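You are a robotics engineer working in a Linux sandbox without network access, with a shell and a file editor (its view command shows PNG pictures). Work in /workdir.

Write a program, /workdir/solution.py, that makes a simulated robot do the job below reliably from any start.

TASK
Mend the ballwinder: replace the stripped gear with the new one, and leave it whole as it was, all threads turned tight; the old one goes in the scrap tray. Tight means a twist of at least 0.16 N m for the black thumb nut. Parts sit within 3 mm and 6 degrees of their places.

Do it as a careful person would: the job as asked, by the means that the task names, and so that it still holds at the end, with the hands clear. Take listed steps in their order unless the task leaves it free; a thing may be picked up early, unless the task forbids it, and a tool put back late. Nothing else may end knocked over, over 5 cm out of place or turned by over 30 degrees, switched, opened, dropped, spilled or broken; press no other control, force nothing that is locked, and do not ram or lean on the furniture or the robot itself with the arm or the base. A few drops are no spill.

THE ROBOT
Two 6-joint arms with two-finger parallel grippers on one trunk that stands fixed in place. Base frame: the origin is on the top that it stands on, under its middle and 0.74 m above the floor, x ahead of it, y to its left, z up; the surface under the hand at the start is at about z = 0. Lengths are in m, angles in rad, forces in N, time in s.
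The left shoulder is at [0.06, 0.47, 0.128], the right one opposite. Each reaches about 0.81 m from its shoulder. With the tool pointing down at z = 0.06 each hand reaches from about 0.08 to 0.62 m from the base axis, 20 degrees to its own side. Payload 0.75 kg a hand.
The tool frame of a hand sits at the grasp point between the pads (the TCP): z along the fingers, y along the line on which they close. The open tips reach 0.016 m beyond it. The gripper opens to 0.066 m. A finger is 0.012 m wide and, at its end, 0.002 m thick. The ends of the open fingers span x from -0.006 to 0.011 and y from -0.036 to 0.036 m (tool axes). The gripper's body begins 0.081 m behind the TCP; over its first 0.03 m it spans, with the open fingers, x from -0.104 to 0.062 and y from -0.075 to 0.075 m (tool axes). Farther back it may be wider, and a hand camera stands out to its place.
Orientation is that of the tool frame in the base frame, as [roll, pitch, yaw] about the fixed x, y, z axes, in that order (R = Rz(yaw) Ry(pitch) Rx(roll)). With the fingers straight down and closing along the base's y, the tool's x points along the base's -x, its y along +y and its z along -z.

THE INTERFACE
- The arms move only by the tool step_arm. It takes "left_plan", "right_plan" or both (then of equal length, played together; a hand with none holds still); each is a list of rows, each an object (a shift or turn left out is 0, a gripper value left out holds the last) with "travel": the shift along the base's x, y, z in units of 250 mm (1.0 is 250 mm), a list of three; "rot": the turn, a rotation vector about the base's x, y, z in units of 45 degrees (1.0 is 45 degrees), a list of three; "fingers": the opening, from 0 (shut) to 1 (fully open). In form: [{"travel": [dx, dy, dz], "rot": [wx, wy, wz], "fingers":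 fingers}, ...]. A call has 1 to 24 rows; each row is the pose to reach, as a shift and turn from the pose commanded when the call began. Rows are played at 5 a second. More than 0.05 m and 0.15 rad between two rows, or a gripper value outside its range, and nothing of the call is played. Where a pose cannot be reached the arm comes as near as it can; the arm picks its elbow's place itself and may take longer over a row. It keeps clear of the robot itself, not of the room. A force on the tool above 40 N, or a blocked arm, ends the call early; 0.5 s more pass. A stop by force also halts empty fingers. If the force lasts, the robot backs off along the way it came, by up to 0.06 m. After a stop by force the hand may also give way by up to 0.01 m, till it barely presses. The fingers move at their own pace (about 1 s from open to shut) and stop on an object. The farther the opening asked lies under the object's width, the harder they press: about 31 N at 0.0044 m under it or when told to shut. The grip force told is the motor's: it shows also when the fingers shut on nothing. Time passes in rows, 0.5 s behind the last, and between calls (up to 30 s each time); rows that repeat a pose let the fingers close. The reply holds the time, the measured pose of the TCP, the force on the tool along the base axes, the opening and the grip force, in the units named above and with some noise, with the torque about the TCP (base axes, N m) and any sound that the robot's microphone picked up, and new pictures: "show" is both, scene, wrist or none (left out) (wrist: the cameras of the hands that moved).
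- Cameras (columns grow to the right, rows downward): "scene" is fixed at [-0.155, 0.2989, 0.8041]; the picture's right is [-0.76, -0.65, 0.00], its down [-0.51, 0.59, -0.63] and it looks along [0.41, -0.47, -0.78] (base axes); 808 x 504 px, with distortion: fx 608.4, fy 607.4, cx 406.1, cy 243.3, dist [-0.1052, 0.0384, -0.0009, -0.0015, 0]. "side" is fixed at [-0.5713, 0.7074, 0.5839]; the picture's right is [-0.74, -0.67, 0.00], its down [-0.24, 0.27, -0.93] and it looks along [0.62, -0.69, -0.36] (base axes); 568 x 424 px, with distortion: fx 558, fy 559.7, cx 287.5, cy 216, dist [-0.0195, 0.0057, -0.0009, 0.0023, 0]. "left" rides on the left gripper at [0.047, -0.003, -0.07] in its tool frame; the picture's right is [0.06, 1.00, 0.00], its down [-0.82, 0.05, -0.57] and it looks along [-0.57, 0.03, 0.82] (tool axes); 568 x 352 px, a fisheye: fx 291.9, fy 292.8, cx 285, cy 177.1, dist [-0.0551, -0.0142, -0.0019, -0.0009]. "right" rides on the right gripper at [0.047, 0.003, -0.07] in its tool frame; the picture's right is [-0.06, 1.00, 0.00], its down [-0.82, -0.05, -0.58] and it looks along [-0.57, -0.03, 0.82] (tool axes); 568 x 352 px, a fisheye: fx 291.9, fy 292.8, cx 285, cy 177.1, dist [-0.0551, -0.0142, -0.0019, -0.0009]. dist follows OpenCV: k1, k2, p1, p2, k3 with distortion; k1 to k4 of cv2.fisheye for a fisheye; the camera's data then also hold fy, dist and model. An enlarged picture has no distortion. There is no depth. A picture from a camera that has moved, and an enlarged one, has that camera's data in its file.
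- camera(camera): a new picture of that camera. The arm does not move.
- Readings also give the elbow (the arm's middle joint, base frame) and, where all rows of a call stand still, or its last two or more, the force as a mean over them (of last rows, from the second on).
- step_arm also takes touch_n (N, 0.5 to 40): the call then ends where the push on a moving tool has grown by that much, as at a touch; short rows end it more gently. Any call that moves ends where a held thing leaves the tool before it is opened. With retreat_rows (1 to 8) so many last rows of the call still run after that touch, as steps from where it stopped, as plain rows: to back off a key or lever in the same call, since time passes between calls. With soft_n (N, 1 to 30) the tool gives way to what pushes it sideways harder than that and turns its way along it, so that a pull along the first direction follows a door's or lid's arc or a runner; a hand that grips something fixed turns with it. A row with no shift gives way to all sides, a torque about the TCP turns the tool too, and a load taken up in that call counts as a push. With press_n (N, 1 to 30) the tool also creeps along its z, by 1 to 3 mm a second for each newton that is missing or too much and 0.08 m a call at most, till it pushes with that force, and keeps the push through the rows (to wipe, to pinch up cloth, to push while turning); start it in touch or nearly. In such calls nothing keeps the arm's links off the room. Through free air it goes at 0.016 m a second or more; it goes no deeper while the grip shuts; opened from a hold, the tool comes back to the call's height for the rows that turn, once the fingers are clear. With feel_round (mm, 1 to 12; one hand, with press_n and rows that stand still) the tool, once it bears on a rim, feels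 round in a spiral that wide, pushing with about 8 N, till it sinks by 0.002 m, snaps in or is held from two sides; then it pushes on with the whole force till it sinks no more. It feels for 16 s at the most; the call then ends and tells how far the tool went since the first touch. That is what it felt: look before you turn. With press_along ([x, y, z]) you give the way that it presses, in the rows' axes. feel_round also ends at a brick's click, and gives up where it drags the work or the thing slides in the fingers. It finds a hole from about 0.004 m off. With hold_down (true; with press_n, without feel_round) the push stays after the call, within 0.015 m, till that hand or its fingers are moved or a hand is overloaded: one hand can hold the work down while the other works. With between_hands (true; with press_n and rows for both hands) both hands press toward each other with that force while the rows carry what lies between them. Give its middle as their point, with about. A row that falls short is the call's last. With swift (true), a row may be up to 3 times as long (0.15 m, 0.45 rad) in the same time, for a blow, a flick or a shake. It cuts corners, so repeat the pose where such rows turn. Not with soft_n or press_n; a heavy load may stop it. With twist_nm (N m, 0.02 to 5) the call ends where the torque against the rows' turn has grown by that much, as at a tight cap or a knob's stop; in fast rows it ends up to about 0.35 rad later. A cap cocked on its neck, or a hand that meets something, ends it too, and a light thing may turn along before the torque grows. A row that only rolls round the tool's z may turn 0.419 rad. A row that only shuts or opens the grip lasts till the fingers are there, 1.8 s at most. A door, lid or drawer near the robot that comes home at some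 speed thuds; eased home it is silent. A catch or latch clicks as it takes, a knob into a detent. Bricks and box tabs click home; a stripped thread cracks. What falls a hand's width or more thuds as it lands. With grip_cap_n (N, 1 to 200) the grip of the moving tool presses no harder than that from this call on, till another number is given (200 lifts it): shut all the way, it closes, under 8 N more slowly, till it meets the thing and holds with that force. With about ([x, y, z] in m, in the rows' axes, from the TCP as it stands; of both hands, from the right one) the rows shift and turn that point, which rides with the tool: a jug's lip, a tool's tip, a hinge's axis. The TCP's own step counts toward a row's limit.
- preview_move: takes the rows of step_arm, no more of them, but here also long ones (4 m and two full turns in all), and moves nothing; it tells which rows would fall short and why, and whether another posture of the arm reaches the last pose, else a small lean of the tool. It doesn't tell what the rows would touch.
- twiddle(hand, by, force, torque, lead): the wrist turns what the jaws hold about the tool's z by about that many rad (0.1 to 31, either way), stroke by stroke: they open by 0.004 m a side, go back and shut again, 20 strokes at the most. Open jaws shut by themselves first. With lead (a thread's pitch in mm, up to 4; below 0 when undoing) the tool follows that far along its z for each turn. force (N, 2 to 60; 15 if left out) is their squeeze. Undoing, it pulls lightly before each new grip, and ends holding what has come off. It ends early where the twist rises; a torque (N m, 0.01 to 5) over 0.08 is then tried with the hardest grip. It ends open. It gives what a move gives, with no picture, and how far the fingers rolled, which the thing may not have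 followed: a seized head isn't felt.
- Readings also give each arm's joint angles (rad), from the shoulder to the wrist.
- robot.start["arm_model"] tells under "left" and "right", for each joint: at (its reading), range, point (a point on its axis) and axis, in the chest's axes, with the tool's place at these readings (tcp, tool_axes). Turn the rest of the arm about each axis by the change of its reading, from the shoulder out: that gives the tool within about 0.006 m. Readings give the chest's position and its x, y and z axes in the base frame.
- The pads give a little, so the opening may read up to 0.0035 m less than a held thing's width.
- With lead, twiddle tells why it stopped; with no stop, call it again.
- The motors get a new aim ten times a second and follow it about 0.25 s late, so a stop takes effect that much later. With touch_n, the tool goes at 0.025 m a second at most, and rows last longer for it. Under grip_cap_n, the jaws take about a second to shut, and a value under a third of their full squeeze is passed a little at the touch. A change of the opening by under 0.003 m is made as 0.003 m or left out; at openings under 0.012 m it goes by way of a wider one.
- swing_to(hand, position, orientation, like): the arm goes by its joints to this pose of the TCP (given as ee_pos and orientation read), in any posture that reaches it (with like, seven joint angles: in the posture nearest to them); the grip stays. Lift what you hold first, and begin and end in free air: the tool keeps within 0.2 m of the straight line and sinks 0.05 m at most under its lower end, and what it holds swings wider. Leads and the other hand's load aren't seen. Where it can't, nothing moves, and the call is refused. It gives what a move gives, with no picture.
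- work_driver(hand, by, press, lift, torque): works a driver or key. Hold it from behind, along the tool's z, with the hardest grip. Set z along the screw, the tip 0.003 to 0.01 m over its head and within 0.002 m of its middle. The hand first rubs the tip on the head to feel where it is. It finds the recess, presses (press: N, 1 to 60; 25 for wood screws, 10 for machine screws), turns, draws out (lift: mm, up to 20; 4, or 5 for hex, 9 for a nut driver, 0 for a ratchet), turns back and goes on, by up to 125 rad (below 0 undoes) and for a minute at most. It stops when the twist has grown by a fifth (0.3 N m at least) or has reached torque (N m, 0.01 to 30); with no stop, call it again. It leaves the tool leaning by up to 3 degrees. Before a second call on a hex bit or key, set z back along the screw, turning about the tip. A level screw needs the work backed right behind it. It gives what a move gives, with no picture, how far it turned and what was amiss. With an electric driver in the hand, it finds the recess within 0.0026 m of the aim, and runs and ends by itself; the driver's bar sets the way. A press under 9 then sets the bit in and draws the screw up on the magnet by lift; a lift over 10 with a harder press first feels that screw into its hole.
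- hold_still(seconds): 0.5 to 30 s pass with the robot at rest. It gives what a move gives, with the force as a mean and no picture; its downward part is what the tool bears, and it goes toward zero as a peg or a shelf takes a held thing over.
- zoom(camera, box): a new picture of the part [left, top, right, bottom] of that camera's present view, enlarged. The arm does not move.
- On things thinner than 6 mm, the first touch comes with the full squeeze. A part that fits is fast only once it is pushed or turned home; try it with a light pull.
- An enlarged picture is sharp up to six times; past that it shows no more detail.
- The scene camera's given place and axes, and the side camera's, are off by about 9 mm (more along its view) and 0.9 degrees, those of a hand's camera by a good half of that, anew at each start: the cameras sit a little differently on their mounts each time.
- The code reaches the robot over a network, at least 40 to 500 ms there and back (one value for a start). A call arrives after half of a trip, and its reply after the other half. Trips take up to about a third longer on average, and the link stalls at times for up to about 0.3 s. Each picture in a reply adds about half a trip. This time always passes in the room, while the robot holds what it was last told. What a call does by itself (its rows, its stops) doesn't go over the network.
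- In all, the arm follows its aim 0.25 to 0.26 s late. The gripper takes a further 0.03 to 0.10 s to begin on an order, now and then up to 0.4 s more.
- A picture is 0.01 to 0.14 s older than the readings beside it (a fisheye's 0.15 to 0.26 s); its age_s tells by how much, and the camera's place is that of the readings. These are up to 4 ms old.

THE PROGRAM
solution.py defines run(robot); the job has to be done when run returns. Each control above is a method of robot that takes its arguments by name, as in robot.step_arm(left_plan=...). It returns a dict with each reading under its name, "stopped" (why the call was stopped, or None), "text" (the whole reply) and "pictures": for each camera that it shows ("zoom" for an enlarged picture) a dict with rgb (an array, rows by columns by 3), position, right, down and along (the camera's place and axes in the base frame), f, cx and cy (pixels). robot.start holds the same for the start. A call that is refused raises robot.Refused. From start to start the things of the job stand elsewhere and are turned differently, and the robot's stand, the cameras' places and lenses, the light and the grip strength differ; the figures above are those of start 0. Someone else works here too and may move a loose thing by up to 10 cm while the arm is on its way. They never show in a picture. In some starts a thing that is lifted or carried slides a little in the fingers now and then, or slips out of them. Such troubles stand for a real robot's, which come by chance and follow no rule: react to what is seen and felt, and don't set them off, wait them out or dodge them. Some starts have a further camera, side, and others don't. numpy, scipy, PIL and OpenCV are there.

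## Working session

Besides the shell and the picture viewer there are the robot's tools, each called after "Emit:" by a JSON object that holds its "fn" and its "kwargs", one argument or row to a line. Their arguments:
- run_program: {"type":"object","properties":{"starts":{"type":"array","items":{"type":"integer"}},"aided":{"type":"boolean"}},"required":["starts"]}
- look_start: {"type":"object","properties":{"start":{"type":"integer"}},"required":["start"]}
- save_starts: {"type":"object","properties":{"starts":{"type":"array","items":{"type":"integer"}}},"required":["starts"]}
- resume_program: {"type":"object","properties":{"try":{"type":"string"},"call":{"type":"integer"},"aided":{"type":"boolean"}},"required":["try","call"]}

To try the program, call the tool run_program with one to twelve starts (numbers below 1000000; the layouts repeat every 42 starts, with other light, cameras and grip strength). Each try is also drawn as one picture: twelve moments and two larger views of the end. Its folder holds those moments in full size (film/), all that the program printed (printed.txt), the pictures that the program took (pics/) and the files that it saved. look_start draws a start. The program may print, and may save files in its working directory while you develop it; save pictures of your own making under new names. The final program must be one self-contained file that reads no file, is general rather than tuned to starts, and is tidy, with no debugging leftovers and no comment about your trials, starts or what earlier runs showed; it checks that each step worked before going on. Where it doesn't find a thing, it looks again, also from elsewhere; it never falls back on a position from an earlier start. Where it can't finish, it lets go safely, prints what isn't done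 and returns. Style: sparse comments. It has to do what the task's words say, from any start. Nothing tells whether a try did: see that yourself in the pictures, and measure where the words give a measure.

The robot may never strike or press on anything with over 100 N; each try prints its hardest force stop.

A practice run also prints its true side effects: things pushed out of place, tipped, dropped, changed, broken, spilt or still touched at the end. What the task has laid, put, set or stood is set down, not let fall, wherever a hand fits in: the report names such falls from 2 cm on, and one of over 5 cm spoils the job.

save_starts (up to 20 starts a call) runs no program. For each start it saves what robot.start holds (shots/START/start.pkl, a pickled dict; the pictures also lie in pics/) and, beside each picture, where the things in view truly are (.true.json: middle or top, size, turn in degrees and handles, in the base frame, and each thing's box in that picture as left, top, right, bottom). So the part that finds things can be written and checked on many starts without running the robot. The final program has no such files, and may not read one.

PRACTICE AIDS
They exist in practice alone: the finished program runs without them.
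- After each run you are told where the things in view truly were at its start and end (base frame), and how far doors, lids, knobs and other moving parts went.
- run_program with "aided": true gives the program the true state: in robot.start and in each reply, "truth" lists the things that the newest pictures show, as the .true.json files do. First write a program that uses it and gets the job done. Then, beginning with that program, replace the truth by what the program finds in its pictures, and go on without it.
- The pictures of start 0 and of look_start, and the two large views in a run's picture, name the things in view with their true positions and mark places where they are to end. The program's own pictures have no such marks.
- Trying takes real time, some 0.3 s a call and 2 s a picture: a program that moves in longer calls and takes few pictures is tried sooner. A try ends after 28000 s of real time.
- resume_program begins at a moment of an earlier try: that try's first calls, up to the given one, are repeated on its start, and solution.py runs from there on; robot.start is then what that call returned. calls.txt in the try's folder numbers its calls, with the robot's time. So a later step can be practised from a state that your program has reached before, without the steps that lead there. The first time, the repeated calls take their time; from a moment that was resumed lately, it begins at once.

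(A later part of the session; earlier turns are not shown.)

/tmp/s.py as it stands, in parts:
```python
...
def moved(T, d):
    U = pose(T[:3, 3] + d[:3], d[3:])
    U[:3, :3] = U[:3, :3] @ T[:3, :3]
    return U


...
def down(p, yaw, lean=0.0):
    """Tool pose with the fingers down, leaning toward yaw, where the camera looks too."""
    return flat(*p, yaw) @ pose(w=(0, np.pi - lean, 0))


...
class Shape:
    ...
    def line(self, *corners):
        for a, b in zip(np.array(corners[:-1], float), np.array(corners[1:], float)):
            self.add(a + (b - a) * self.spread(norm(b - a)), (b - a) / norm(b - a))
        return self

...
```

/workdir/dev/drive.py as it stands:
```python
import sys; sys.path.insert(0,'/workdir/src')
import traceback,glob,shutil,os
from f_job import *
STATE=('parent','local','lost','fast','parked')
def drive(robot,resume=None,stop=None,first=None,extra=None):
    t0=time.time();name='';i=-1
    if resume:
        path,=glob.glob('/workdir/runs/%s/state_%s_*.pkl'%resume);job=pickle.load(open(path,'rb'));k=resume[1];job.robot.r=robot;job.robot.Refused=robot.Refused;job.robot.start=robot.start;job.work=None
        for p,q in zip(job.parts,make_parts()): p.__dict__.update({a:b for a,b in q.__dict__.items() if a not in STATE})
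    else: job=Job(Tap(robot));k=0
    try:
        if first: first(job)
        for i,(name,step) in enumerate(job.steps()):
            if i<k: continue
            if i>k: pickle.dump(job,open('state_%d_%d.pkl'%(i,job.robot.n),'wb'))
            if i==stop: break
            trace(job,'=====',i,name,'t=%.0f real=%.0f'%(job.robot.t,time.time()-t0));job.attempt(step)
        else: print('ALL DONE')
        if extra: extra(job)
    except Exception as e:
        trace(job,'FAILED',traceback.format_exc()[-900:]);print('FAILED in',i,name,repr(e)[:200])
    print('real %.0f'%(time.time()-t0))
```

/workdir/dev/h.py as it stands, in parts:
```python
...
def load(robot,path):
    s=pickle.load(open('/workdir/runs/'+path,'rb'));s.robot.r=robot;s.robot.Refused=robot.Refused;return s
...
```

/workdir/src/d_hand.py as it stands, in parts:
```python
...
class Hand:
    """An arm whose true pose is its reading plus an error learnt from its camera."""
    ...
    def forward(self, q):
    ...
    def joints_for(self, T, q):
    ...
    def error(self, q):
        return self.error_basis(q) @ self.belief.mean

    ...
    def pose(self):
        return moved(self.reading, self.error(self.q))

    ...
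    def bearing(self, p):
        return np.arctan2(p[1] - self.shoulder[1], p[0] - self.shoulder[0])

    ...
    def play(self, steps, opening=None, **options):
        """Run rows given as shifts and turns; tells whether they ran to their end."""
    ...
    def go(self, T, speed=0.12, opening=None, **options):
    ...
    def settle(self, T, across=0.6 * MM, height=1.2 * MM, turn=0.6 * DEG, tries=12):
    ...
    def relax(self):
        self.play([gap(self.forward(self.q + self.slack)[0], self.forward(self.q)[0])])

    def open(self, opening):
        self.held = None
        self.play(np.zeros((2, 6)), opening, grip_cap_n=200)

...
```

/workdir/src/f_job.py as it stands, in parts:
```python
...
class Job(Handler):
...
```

View /workdir/dev/a.png

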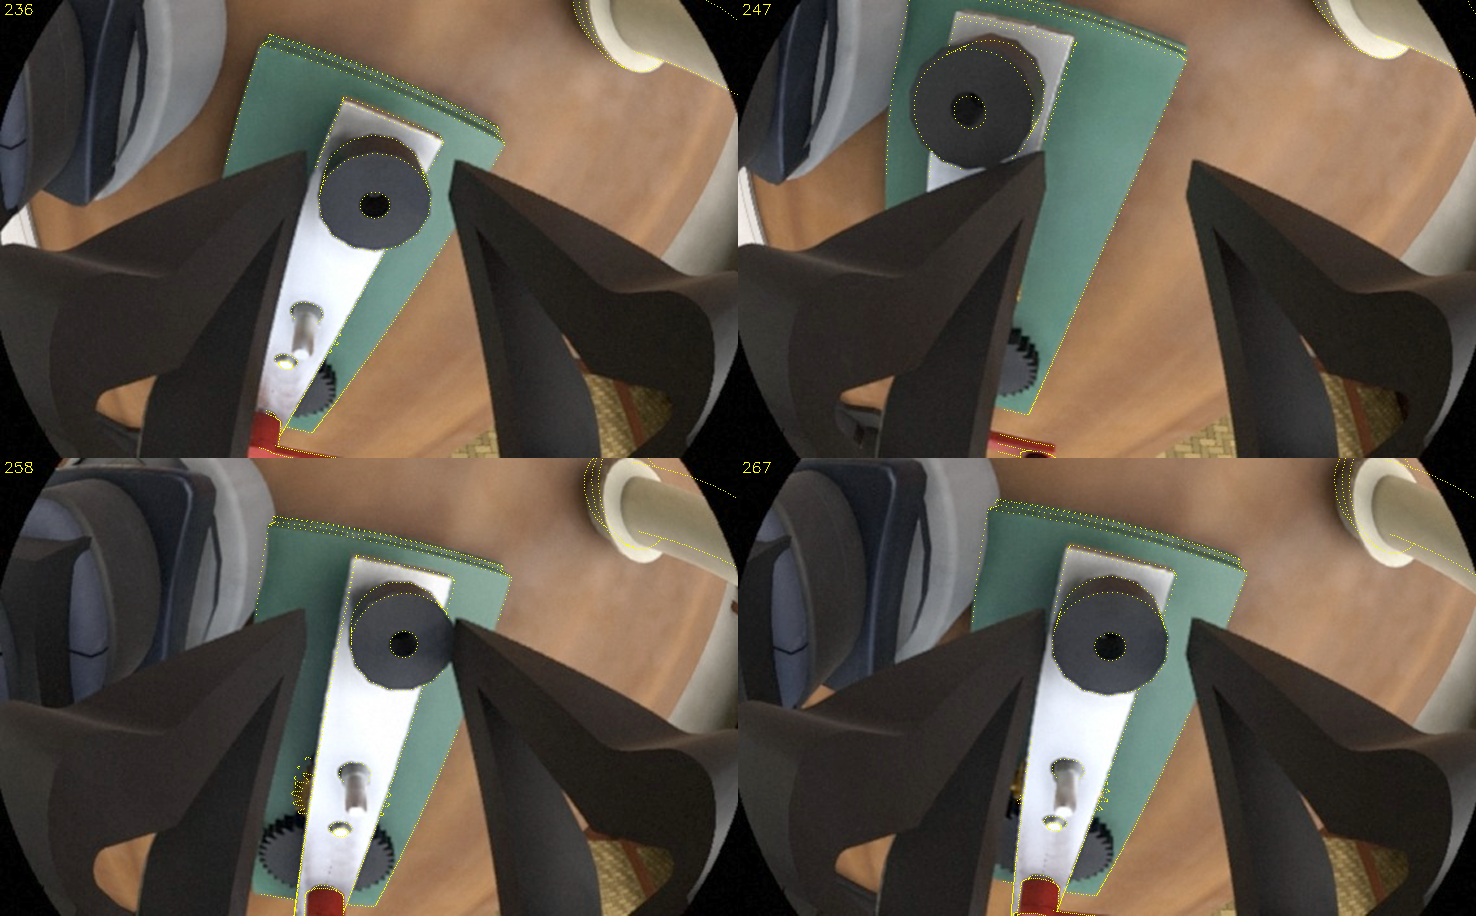

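```bash
cd /workdir && cat > solution.py <<'E'
import sys; sys.path.insert(0,'/workdir/dev')
from drive import *
def run(robot):
    job=Job(robot); out=[]; rng=np.random.default_rng(1)
    for h in job.hands: h.go(down((0.24,0.39*np.sign(h.shoulder[1]),0.25),-0.6*np.sign(h.shoulder[1]),-0.3))
    for h in job.hands:
        s=np.sign(h.shoulder[1])
        for reach in (0.47,0.33):
            p=np.array([0.2,s*(0.47-np.sqrt(reach**2-0.14**2)),0.16]); h.go(down(p,h.bearing(p)),opening=0.034)
            aim=h.q+h.slack; rec=[]; sg=np.ones(6)
            for k in range(70):
                sg*=np.where(rng.random(6)<0.3,-1,1)
                d=sg*PLAY*rng.uniform(0.1,1.1,6)*(k%7!=6)
                if rec: d-=0.03*(aim-rec[0][0])*(k%7!=6)
                h.play([gap(h.forward(aim)[0],h.forward(aim+d)[0])]); aim=aim+d
                J=h.forward(h.q)[1]
                rec.append((aim,h.q,J.T@np.r_[h.force,h.torque]))
            out.append((h.name,reach,np.array(rec)))
        h.go(down((0.24,0.39*s,0.25),-0.6*s,-0.3))
    pickle.dump(out,open('probe.pkl','wb'))
E
```

```text
(no output)
```

Emit:
{"fn": "run_program", "kwargs": {
  "starts": [34,22,17],
  "aided": true
}}

```text
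start 34: the program ran to its end; ended at 257 s after 288 calls; force stops 0; side effects: none; picture: runs/034_start34/film.png
truly, at the start (base frame, m): large drive gear middle [0.11, -0.147, 0.035], turned 90.0 degrees; spindle pinion middle [0.11, -0.059, 0.035], turned 90.0 degrees; new gear middle [0.239, -0.025, 0.01], turned 119.0 degrees; bridge plate middle [0.11, -0.1, 0.042], turned 90.0 degrees; black thumb nut middle [0.11, -0.2, 0.052], turned 90.0 degrees; black thumb nut middle [0.11, 0.0, 0.052], turned 90.0 degrees; ballwinder crank middle [0.131, -0.147, 0.073], turned 90.0 degrees; winding cone middle [0.11, -0.059, 0.094], turned 90.0 degrees; stripped gear middle [0.11, -0.091, 0.028], turned 90.0 degrees; scrap tray top [0.026, 0.152, 0.004], turned -23.0 degrees
truly, at the end (base frame, m): large drive gear middle [0.11, -0.147, 0.035], turned 90.0 degrees; spindle pinion middle [0.11, -0.059, 0.035], turned 90.0 degrees; new gear middle [0.239, -0.025, 0.01], turned 119.0 degrees; bridge plate middle [0.11, -0.1, 0.042], turned 90.0 degrees; black thumb nut middle [0.11, -0.2, 0.052], turned 90.0 degrees; black thumb nut middle [0.11, 0.0, 0.052], turned 90.0 degrees; ballwinder crank middle [0.131, -0.147, 0.073], turned 90.0 degrees; winding cone middle [0.11, -0.059, 0.094], turned 90.0 degrees; stripped gear middle [0.11, -0.091, 0.028], turned 90.0 degrees; scrap tray top [0.026, 0.152, 0.004], turned -23.0 degrees; scrap tray middle [0.026, 0.152, 0.013], turned -23.0 degrees; ballwinder base middle [0.11, -0.1, 0.029], turned 90.0 degrees

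start 22: the program ran to its end; ended at 251 s after 288 calls; force stops 0; side effects: none; picture: runs/034_start22/film.png
truly, at the start (base frame, m): large drive gear middle [0.11, -0.147, 0.035], turned 90.0 degrees; spindle pinion middle [0.11, -0.059, 0.035], turned 90.0 degrees; new gear middle [0.162, 0.06, 0.01], turned 35.0 degrees; bridge plate middle [0.11, -0.1, 0.042], turned 90.0 degrees; black thumb nut middle [0.11, -0.2, 0.052], turned 90.0 degrees; black thumb nut middle [0.11, 0.0, 0.052], turned 90.0 degrees; ballwinder crank middle [0.131, -0.147, 0.073], turned 90.0 degrees; winding cone middle [0.11, -0.059, 0.094], turned 90.0 degrees; stripped gear middle [0.11, -0.091, 0.028], turned 90.0 degrees; scrap tray top [0.209, 0.235, 0.004], turned 73.0 degrees; ballwinder base middle [0.11, -0.1, 0.029], turned 90.0 degrees; scrap tray middle [0.209, 0.235, 0.013], turned 73.0 degrees
truly, at the end (base frame, m): large drive gear middle [0.11, -0.147, 0.035], turned 90.0 degrees; spindle pinion middle [0.11, -0.059, 0.035], turned 90.0 degrees; new gear middle [0.162, 0.06, 0.01], turned 35.0 degrees; bridge plate middle [0.11, -0.1, 0.042], turned 90.0 degrees; black thumb nut middle [0.11, -0.2, 0.052], turned 90.0 degrees; black thumb nut middle [0.11, 0.0, 0.052], turned 90.0 degrees; ballwinder crank middle [0.131, -0.147, 0.073], turned 90.0 degrees; winding cone middle [0.11, -0.059, 0.094], turned 90.0 degrees; stripped gear middle [0.11, -0.091, 0.028], turned 90.0 degrees; scrap tray top [0.209, 0.235, 0.004], turned 73.0 degrees; scrap tray middle [0.209, 0.235, 0.013], turned 73.0 degrees; ballwinder base middle [0.11, -0.1, 0.029], turned 90.0 degrees

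start 17: the program ran to its end; ended at 241 s after 288 calls; force stops 0; side effects: none; picture: runs/034_start17/film.png
truly, at the start (base frame, m): large drive gear middle [0.14, 0.097, 0.035], turned -90.0 degrees; spindle pinion middle [0.14, 0.009, 0.035], turned -90.0 degrees; new gear middle [0.263, -0.09, 0.01], turned -81.0 degrees; bridge plate middle [0.14, 0.05, 0.042], turned -90.0 degrees; black thumb nut middle [0.14, 0.15, 0.052], turned -90.0 degrees; black thumb nut middle [0.14, -0.05, 0.052], turned -90.0 degrees; ballwinder crank middle [0.119, 0.097, 0.073], turned -90.0 degrees; winding cone middle [0.14, 0.009, 0.094], turned -90.0 degrees; stripped gear middle [0.14, 0.041, 0.028], turned -90.0 degrees; scrap tray top [0.119, -0.282, 0.004], turned -81.0 degrees; leaflet middle [0.43, -0.038, 0.133], turned -85.0 degrees; ballwinder base middle [0.14, 0.05, 0.029], turned -90.0 degrees; scrap tray middle [0.119, -0.282, 0.013], turned -81.0 degrees
truly, at the end (base frame, m): large drive gear middle [0.14, 0.097, 0.035], turned -90.0 degrees; spindle pinion middle [0.14, 0.009, 0.035], turned -90.0 degrees; new gear middle [0.263, -0.09, 0.01], turned -81.0 degrees; bridge plate middle [0.14, 0.05, 0.042], turned -90.0 degrees; black thumb nut middle [0.14, 0.15, 0.052], turned -90.0 degrees; black thumb nut middle [0.14, -0.05, 0.052], turned -90.0 degrees; ballwinder crank middle [0.119, 0.097, 0.073], turned -90.0 degrees; winding cone middle [0.14, 0.009, 0.094], turned -90.0 degrees; stripped gear middle [0.14, 0.041, 0.028], turned -90.0 degrees; scrap tray top [0.119, -0.282, 0.004], turned -81.0 degrees; scrap tray middle [0.119, -0.282, 0.013], turned -81.0 degrees; ballwinder base middle [0.14, 0.05, 0.029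], turned -90.0 degrees; leaflet middle [0.43, -0.038, 0.133], turned -85.0 degrees
```

```bash
cd /workdir && cat > /tmp/t5.py <<'E'
import pickle,numpy as np,cv2
rows=[]
for s,idx in ((34,0),(34,1),(34,2),(22,0),(17,0),(17,3)):
    name,reach,R=pickle.load(open('runs/034_start%d/probe.pkl'%s,'rb'))[idx]
    ims=[]
    for j in (0,1,2,4):
        a=(R[:,0,j]-R[0,0,j])*1e3; q=(R[:,1,j]-R[0,0,j])*1e3
        im=np.full((200,400,3),255,np.uint8); lo,hi=min(a.min(),q.min()),max(a.max(),q.max())
        for v,c in((a,(200,0,0)),(q,(0,0,220))):
            P=np.int32(np.c_[np.arange(70)*5.6+4,192-(v-lo)/(hi-lo)*175]); cv2.polylines(im,[P],0,c,1,16)
        cv2.putText(im,'%d %s %.2f j%d span %.0f'%(s,name,reach,j,hi-lo),(3,12),0,0.45,(0,0,0)); cv2.rectangle(im,(0,0),(399,199),0); ims.append(im)
    rows.append(np.hstack(ims))
cv2.imwrite('dev/a.png',np.vstack(rows))
E
python3 /tmp/t5.py
```

```text
(no output)
```

View /workdir/dev/a.png

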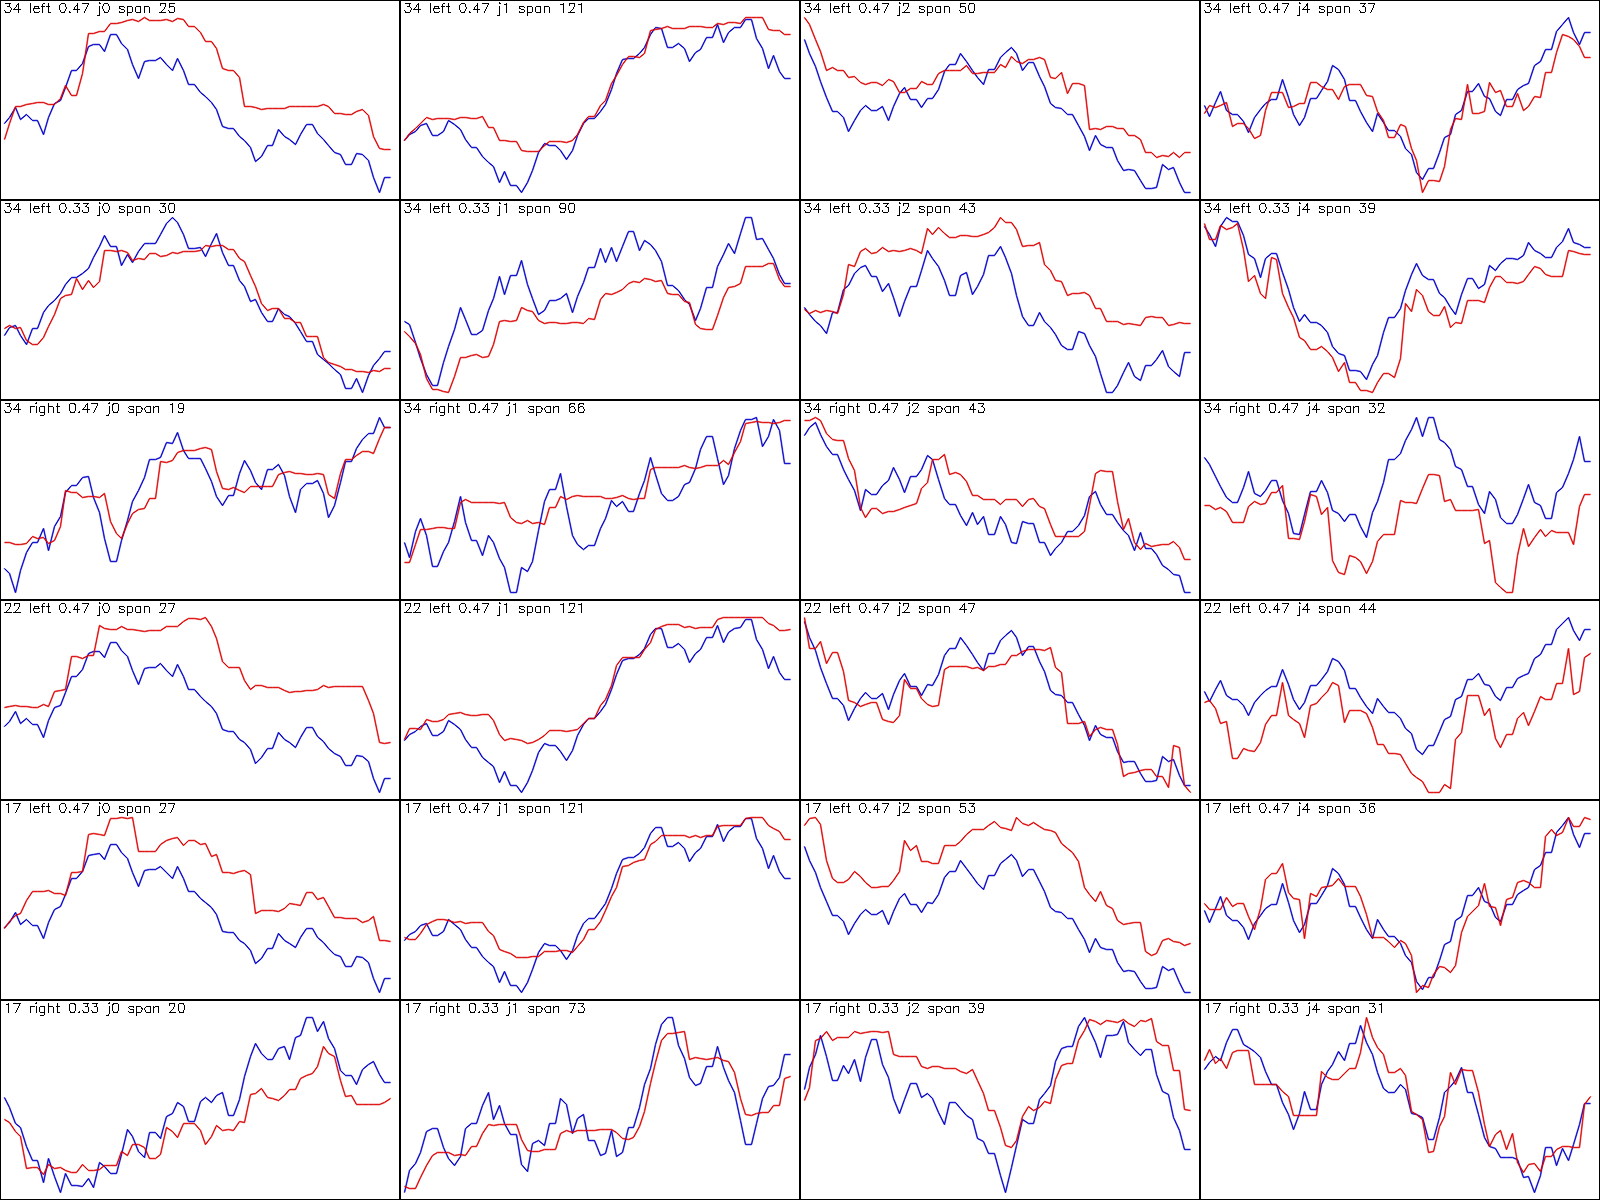

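```bash
cd /workdir && cat > /tmp/t6.py <<'E'
import pickle,numpy as np,cv2
for s in (34,22,17):
  for name,reach,R in pickle.load(open('runs/034_start%d/probe.pkl'%s,'rb')):
    o=[]
    for j in (0,1,2,4):
        a,q,t=R[:,0,j]*1e3,R[:,1,j]*1e3,R[:,2,j]
        K,c=np.polyfit(a-q,t,1); res=(t-K*(a-q)-c).std()/K
        dq=np.diff(q); up=dq>1.5; dn=dq<-1.5; e=(a-q)[1:]
        o.append('K%3.0f r%.1f P%4.1f t%5.2f/%5.2f'%(K*1e3,res,(np.median(e[up])-np.median(e[dn]))/2,np.median(t[1:][up]),np.median(t[1:][dn])))
    print(s,name[0],reach,*o,sep=' | ')
rows=[]
for s,idx in ((34,0),(22,0),(17,3)):
    name,reach,R=pickle.load(open('runs/034_start%d/probe.pkl'%s,'rb'))[idx]
    ims=[]
    for j,K in ((0,60),(1,280),(2,240),(4,30)):
        a=(R[:,0,j]-R[0,0,j])*1e3; q=(R[:,1,j]-R[0,0,j])*1e3; g=q+R[:,2,j]/K*1e3; g+=(a-g).mean()
        im=np.full((260,400,3),255,np.uint8); lo,hi=min(a.min(),q.min()),max(a.max(),q.max())
        for v,c in((a,(200,0,0)),(q,(0,0,220)),(g,(0,160,0))):
            P=np.int32(np.c_[np.arange(70)*5.6+4,252-(v-lo)/(hi-lo)*235]); cv2.polylines(im,[P],0,c,1,16)
        cv2.putText(im,'%d %s %.2f j%d span %.0f'%(s,name,reach,j,hi-lo),(3,12),0,0.45,(0,0,0)); ims.append(im)
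    rows.append(np.hstack(ims))
cv2.imwrite('dev/a.png',np.vstack(rows))
E
python3 /tmp/t6.py
```

```text
34 | l | 0.47 | K-14 r-17.1 P 3.0 t-0.10/ 0.19 | K-37 r-13.6 P12.9 t-0.15/ 0.97 | K-86 r-11.2 P-0.0 t-0.29/ 1.27 | K 11 r68.5 P-0.3 t 0.53/ 0.06
34 | l | 0.33 | K-17 r-11.1 P 1.6 t-0.35/-0.06 | K-39 r-9.4 P10.9 t-0.07/ 0.72 | K-145 r-3.5 P 4.0 t-0.72/ 0.58 | K 44 r11.2 P 0.1 t-0.09/ 0.19
34 | r | 0.47 | K -4 r-64.0 P 1.5 t-0.17/-0.01 | K-19 r-28.5 P15.7 t 0.44/ 0.45 | K-109 r-8.5 P 2.1 t-0.80/ 1.44 | K  8 r98.7 P-0.6 t 0.08/-0.10
34 | r | 0.33 | K  3 r47.6 P 1.1 t-0.07/ 0.06 | K-46 r-8.2 P10.9 t-0.17/ 0.70 | K-167 r-3.5 P 4.9 t-0.78/ 1.23 | K 22 r21.4 P 0.8 t 0.14/-0.41
22 | l | 0.47 | K-21 r-11.0 P 3.3 t 0.05/ 0.12 | K-23 r-22.7 P12.2 t 0.10/-0.03 | K-79 r-13.7 P 0.4 t-0.58/ 0.38 | K  5 r166.0 P-0.8 t 0.35/ 0.16
22 | l | 0.33 | K-10 r-15.7 P 1.9 t-0.25/ 0.04 | K-34 r-11.4 P11.4 t-0.37/ 0.50 | K-166 r-3.9 P 2.1 t-0.90/ 1.28 | K-18 r-28.1 P-0.8 t-0.01/ 0.03
22 | r | 0.47 | K-20 r-12.2 P 1.0 t-0.02/ 0.04 | K-18 r-25.9 P11.8 t 0.32/ 0.32 | K-84 r-11.4 P 1.5 t-0.13/ 1.03 | K-25 r-31.0 P-0.5 t 0.53/ 0.11
22 | r | 0.33 | K  2 r101.9 P 1.0 t-0.09/-0.07 | K-43 r-8.2 P11.5 t-0.36/ 0.60 | K-139 r-4.3 P 3.3 t-0.63/ 0.80 | K 16 r31.8 P 0.5 t 0.05/-0.22
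17 | l | 0.47 | K -1 r-169.0 P 2.3 t 0.03/-0.01 | K-26 r-21.6 P13.4 t-0.02/ 0.41 | K-113 r-10.1 P 0.3 t-0.32/ 1.13 | K 63 r13.5 P-0.4 t 0.69/ 0.10
17 | l | 0.33 | K -5 r-33.5 P 1.2 t-0.13/-0.09 | K-38 r-8.7 P10.5 t-0.14/ 0.41 | K-132 r-4.5 P 5.0 t-0.67/ 1.33 | K 74 r6.7 P 1.3 t-0.09/ 0.03
17 | r | 0.47 | K-42 r-5.1 P 1.5 t-0.22/-0.00 | K-10 r-53.6 P17.4 t 0.44/ 0.59 | K-134 r-7.9 P 1.6 t-1.22/ 0.95 | K-31 r-28.5 P-0.2 t 0.45/-0.36
17 | r | 0.33 | K -2 r-87.8 P-0.3 t 0.05/ 0.04 | K-33 r-11.9 P 9.3 t-0.35/ 0.41 | K-136 r-5.6 P 4.6 t-1.32/ 1.37 | K-13 r-44.1 P 0.4 t-0.02/-0.39
```

View /workdir/dev/a.png

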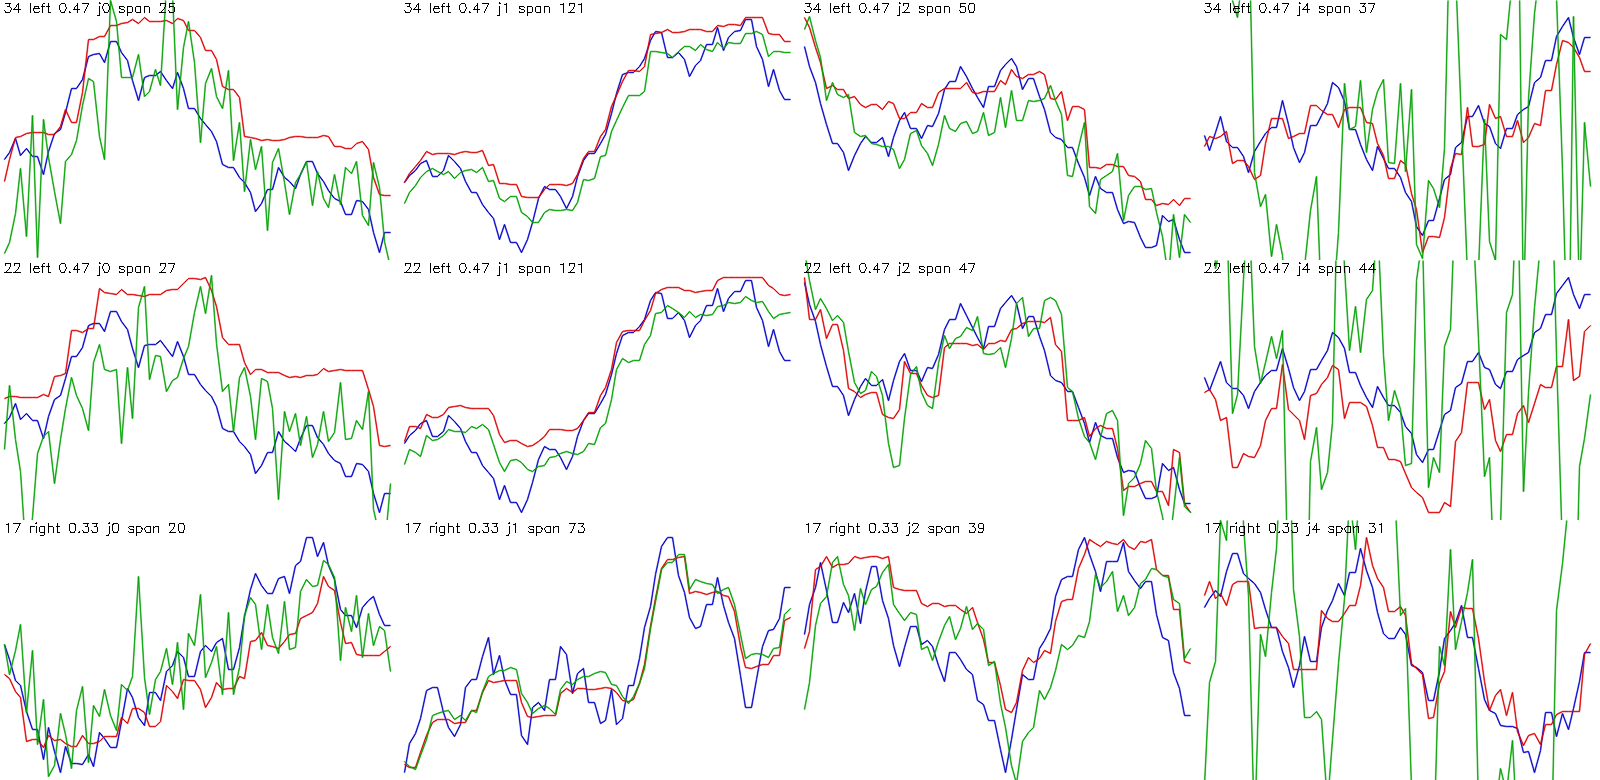

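```bash
cd /workdir && cat > /tmp/t7.py <<'E'
import pickle,numpy as np,cv2
rows=[]
for want in (0.47,0.33):
    ims=[]
    for j in (0,1,2,4):
        im=np.full((400,400,3),255,np.uint8); sc=6 if j==1 else 13
        for g in range(-30,31,5):
            cv2.line(im,(200+g*sc,0),(200+g*sc,399),(220,)*3 if g else (120,)*3); cv2.line(im,(0,200+g*sc),(399,200+g*sc),(220,)*3 if g else (120,)*3)
        k=0
        for s in (34,22,17):
            for name,reach,R in pickle.load(open('runs/034_start%d/probe.pkl'%s,'rb')):
                if reach!=want: continue
                a,q=R[:,0,j]*1e3,R[:,1,j]*1e3; e=a[1:]-q[:-1]; dq=np.diff(q); r=(a-q)[1:]
                e-=(np.percentile(r,95)+np.percentile(r,5))/2
                for x,y in zip(e,dq): cv2.circle(im,(int(200+x*sc),int(200-y*sc)),2,[(200,0,0),(200,150,0),(0,0,220),(0,140,255),(0,150,0),(0,0,0)][k],-1)
                k+=1
        cv2.putText(im,'%.2f j%d'%(want,j),(3,12),0,0.45,(0,0,0)); cv2.rectangle(im,(0,0),(399,399),0); ims.append(im)
    rows.append(np.hstack(ims))
cv2.imwrite('dev/a.png',np.vstack(rows))
E
python3 /tmp/t7.py
```

```text
(no output)
```

View /workdir/dev/a.png

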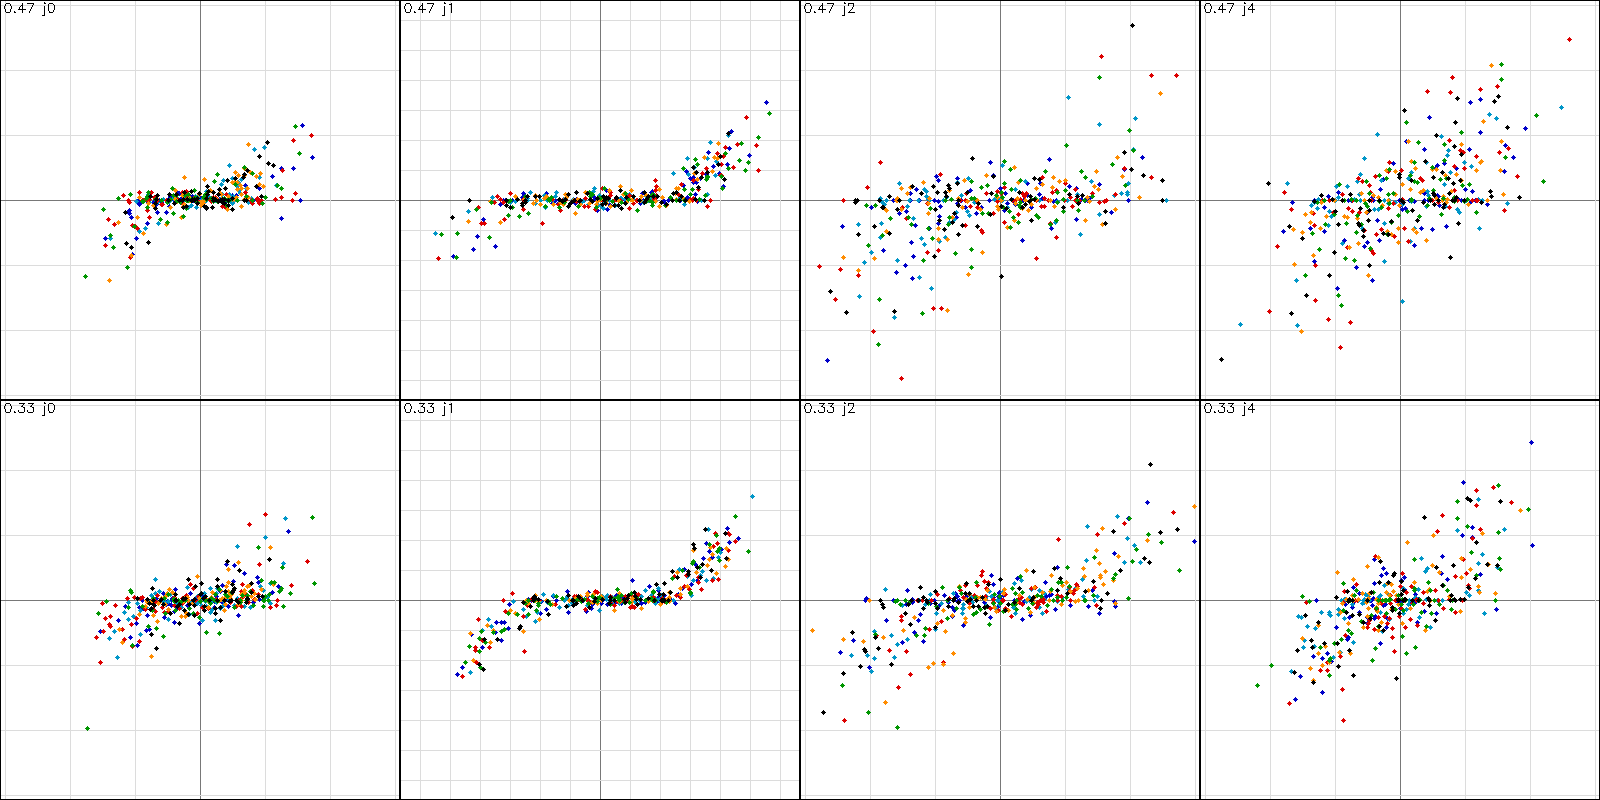

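```bash
cd /workdir && cat > solution.py <<'E'
import sys; sys.path.insert(0,'/workdir/dev')
from drive import *
import d_hand
CFG={}
def way_to(self,T):
    q = self.joints_for(moved(self.reading, gap(self.pose, T)), self.q)
    dq = self.joints_for(moved(T, -self.error(q)), q)-self.q
    if abs(dq[2])<CFG['hold']:
        J=self.forward(self.q)[1][:3]
        dq[[1,4]]+=np.linalg.lstsq(J[:,[1,4]],J[:,2]*dq[2],rcond=None)[0]; dq[2]=0
    urge = np.clip(dq / CFG['urge'], -1, 1)
    slack = self.slack + abs(urge) * (np.sign(urge) * d_hand.PLAY - self.slack)
    return gap(self.forward(self.q + self.slack)[0], self.forward(self.q+dq + slack)[0])
Hand.way_to=way_to
def run(robot):
    CFG.update(hold=0,urge=0.004)
    job=Job(robot); o=open('res.txt','w')
    for h in job.hands: h.go(down((0.24,0.39*np.sign(h.shoulder[1]),0.25),-0.6*np.sign(h.shoulder[1]),-0.3))
    h=job.hands[0]
    for reach in (0.47,0.35):
        p=np.array([0.2,0.47-np.sqrt(reach**2-0.14**2),0.16]); T0=down(p,h.bearing(p)); j1=11+21*(reach-0.33)
        for name,P,hold,urge in (('cur',[2.5,11,5,1.5,4,2.5],0,4),('new',[2,j1,4,1.5,2,2.5],0,4),('kin',[1.5,j1,4.5-20*(reach-.33),1.5,.7,2.5],0,4),('hold',[2,j1,4,1.5,2,2.5],7,4),('hold2',[2,j1,3,1.5,1.5,2.5],7,2.5)):
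            d_hand.PLAY=np.array(P)*1e-3; CFG.update(hold=hold*1e-3,urge=urge*1e-3); rng=np.random.default_rng(2); h.go(T0,opening=0.034); R=[]
            for k in range(20):
                T=pose(rng.normal(0,1.8*MM,3))@T0; r=[]
                for i in range(5):
                    h.settle(T,0,0,0,1); r.append(gap(h.pose,T))
                h.relax(); r.append(gap(h.pose,T)); R.append(r)
            R=np.array(R); rms=lambda a:f(np.sqrt((a**2).sum(-1).mean(0)))
            print(reach,'%-5s'%name,'xy',rms(R[...,:2]/MM),'z',rms(R[...,2:3]/MM),'rot',rms(R[...,3:]/DEG),file=o,flush=True)
E
```

```text
(no output)
```

Emit:
{"fn": "run_program", "kwargs": {
  "starts": [34,22],
  "aided": true
}}

```text
start 34: the program ran to its end; ended at 1042 s after 1212 calls; force stops 0; side effects: none; picture: runs/035_start34/film.png
truly, at the start (base frame, m): large drive gear middle [0.11, -0.147, 0.035], turned 90.0 degrees; spindle pinion middle [0.11, -0.059, 0.035], turned 90.0 degrees; new gear middle [0.239, -0.025, 0.01], turned 119.0 degrees; bridge plate middle [0.11, -0.1, 0.042], turned 90.0 degrees; black thumb nut middle [0.11, -0.2, 0.052], turned 90.0 degrees; black thumb nut middle [0.11, 0.0, 0.052], turned 90.0 degrees; ballwinder crank middle [0.131, -0.147, 0.073], turned 90.0 degrees; winding cone middle [0.11, -0.059, 0.094], turned 90.0 degrees; stripped gear middle [0.11, -0.091, 0.028], turned 90.0 degrees; scrap tray top [0.026, 0.152, 0.004], turned -23.0 degrees
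truly, at the end (base frame, m): large drive gear middle [0.11, -0.147, 0.035], turned 90.0 degrees; spindle pinion middle [0.11, -0.059, 0.035], turned 90.0 degrees; new gear middle [0.239, -0.025, 0.01], turned 119.0 degrees; bridge plate middle [0.11, -0.1, 0.042], turned 90.0 degrees; black thumb nut middle [0.11, -0.2, 0.052], turned 90.0 degrees; black thumb nut middle [0.11, 0.0, 0.052], turned 90.0 degrees; ballwinder crank middle [0.131, -0.147, 0.073], turned 90.0 degrees; winding cone middle [0.11, -0.059, 0.094], turned 90.0 degrees; stripped gear middle [0.11, -0.091, 0.028], turned 90.0 degrees; scrap tray top [0.026, 0.152, 0.004], turned -23.0 degrees; scrap tray middle [0.026, 0.152, 0.013], turned -23.0 degrees; ballwinder base middle [0.11, -0.1, 0.029], turned 90.0 degrees; leaflet middle [-0.19, 0.01, 0.133], turned 99.0 degrees

start 22: the program ran to its end; ended at 1005 s after 1212 calls; force stops 0; side effects: none; picture: runs/035_start22/film.png
truly, at the start (base frame, m): large drive gear middle [0.11, -0.147, 0.035], turned 90.0 degrees; spindle pinion middle [0.11, -0.059, 0.035], turned 90.0 degrees; new gear middle [0.162, 0.06, 0.01], turned 35.0 degrees; bridge plate middle [0.11, -0.1, 0.042], turned 90.0 degrees; black thumb nut middle [0.11, -0.2, 0.052], turned 90.0 degrees; black thumb nut middle [0.11, 0.0, 0.052], turned 90.0 degrees; ballwinder crank middle [0.131, -0.147, 0.073], turned 90.0 degrees; winding cone middle [0.11, -0.059, 0.094], turned 90.0 degrees; stripped gear middle [0.11, -0.091, 0.028], turned 90.0 degrees; scrap tray top [0.209, 0.235, 0.004], turned 73.0 degrees; ballwinder base middle [0.11, -0.1, 0.029], turned 90.0 degrees; scrap tray middle [0.209, 0.235, 0.013], turned 73.0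 degrees
truly, at the end (base frame, m): large drive gear middle [0.11, -0.147, 0.035], turned 90.0 degrees; spindle pinion middle [0.11, -0.059, 0.035], turned 90.0 degrees; new gear middle [0.162, 0.06, 0.01], turned 35.0 degrees; bridge plate middle [0.11, -0.1, 0.042], turned 90.0 degrees; black thumb nut middle [0.11, -0.2, 0.052], turned 90.0 degrees; black thumb nut middle [0.11, 0.0, 0.052], turned 90.0 degrees; ballwinder crank middle [0.131, -0.147, 0.073], turned 90.0 degrees; winding cone middle [0.11, -0.059, 0.094], turned 90.0 degrees; stripped gear middle [0.11, -0.091, 0.028], turned 90.0 degrees; scrap tray top [0.209, 0.235, 0.004], turned 73.0 degrees; scrap tray middle [0.209, 0.235, 0.013], turned 73.0 degrees; ballwinder base middle [0.11, -0.1, 0.029], turned 90.0 degrees; leaflet middle [-0.193, -0.06, 0.133], turned 94.0 degrees
```

```bash
cd /workdir && cat runs/035_*/res.txt
```

```text
0.47 cur   xy [1.7 1.3 1.3 0.9 1.1 1.2] z [1.8 1.8 1.7 1.6 1.1 1.2] rot [0.4 0.3 0.3 0.3 0.3 0.3]
0.47 new   xy [1.6 1.3 0.8 1.0 1.1 1.2] z [1.4 1.2 1.3 1.1 1.1 1.3] rot [0.3 0.3 0.2 0.2 0.2 0.3]
0.47 kin   xy [1.9 1.1 1.1 1.2 1.0 1.5] z [1.5 1.4 1.1 1.2 1.1 1.7] rot [0.4 0.3 0.3 0.3 0.3 0.3]
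0.47 hold  xy [1.8 1.3 1.1 0.9 1.0 1.2] z [1.9 1.0 1.2 1.0 1.0 1.4] rot [0.3 0.3 0.4 0.4 0.3 0.4]
0.47 hold2 xy [1.7 0.8 0.9 0.9 1.0 1.1] z [1.6 1.3 1.2 0.9 1.2 1.6] rot [0.3 0.3 0.3 0.3 0.4 0.4]
0.35 cur   xy [1.4 1.0 0.9 0.9 0.8 1.1] z [1.3 1.1 1.1 1.0 0.7 0.8] rot [0.3 0.3 0.2 0.3 0.3 0.4]
0.35 new   xy [1.5 1.0 1.1 1.2 1.2 1.4] z [1.6 1.0 0.8 1.0 1.1 1.2] rot [0.4 0.2 0.3 0.3 0.3 0.4]
0.35 kin   xy [1.8 1.0 0.9 1.0 1.0 1.1] z [1.8 0.8 1.0 1.0 0.9 0.9] rot [0.4 0.2 0.3 0.3 0.3 0.3]
0.35 hold  xy [2.1 1.0 1.0 1.0 0.8 0.9] z [2.1 1.0 0.9 0.8 0.5 0.8] rot [0.4 0.4 0.4 0.5 0.5 0.6]
0.35 hold2 xy [2.2 1.0 0.8 0.8 0.9 1.1] z [2.0 0.5 0.5 0.6 0.6 1.0] rot [0.4 0.3 0.3 0.4 0.5 0.5]
0.47 cur   xy [1.5 0.9 0.9 0.9 0.9 1.1] z [2.4 1.4 1.1 1.1 1.0 1.3] rot [0.4 0.3 0.3 0.3 0.3 0.3]
0.47 new   xy [1.8 0.9 0.9 0.9 1.1 1.1] z [1.8 1.0 1.0 1.1 1.0 1.4] rot [0.3 0.2 0.3 0.2 0.2 0.2]
0.47 kin   xy [1.7 0.9 0.9 1.0 1.0 1.5] z [1.9 1.2 1.4 1.1 1.0 1.2] rot [0.3 0.2 0.3 0.3 0.2 0.3]
0.47 hold  xy [1.6 1.0 1.1 1.0 0.8 1.0] z [1.8 1.0 0.9 0.8 0.9 1.1] rot [0.3 0.3 0.3 0.3 0.3 0.4]
0.47 hold2 xy [1.6 1.0 1.0 0.8 0.8 1.1] z [1.8 0.9 1.0 0.7 0.7 0.9] rot [0.4 0.2 0.2 0.3 0.4 0.4]
0.35 cur   xy [1.7 0.9 1.0 1.1 0.9 1.0] z [1.5 0.8 0.8 0.8 0.9 1.0] rot [0.4 0.3 0.3 0.3 0.3 0.3]
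0.35 new   xy [2.0 1.1 0.9 1.0 1.1 1.4] z [2.1 0.7 0.6 1.0 0.8 1.0] rot [0.4 0.2 0.2 0.3 0.3 0.3]
0.35 kin   xy [1.8 1.0 0.9 1.0 0.9 1.2] z [2.0 1.0 0.8 0.9 0.8 1.1] rot [0.4 0.3 0.3 0.3 0.3 0.3]
0.35 hold  xy [1.6 0.9 0.8 0.7 0.7 0.8] z [1.8 0.8 0.9 0.7 0.8 0.8] rot [0.4 0.4 0.5 0.5 0.4 0.4]
0.35 hold2 xy [1.6 0.8 0.8 0.9 0.8 0.8] z [1.8 0.8 0.6 0.5 0.5 0.5] rot [0.4 0.3 0.3 0.4 0.4 0.5]
```

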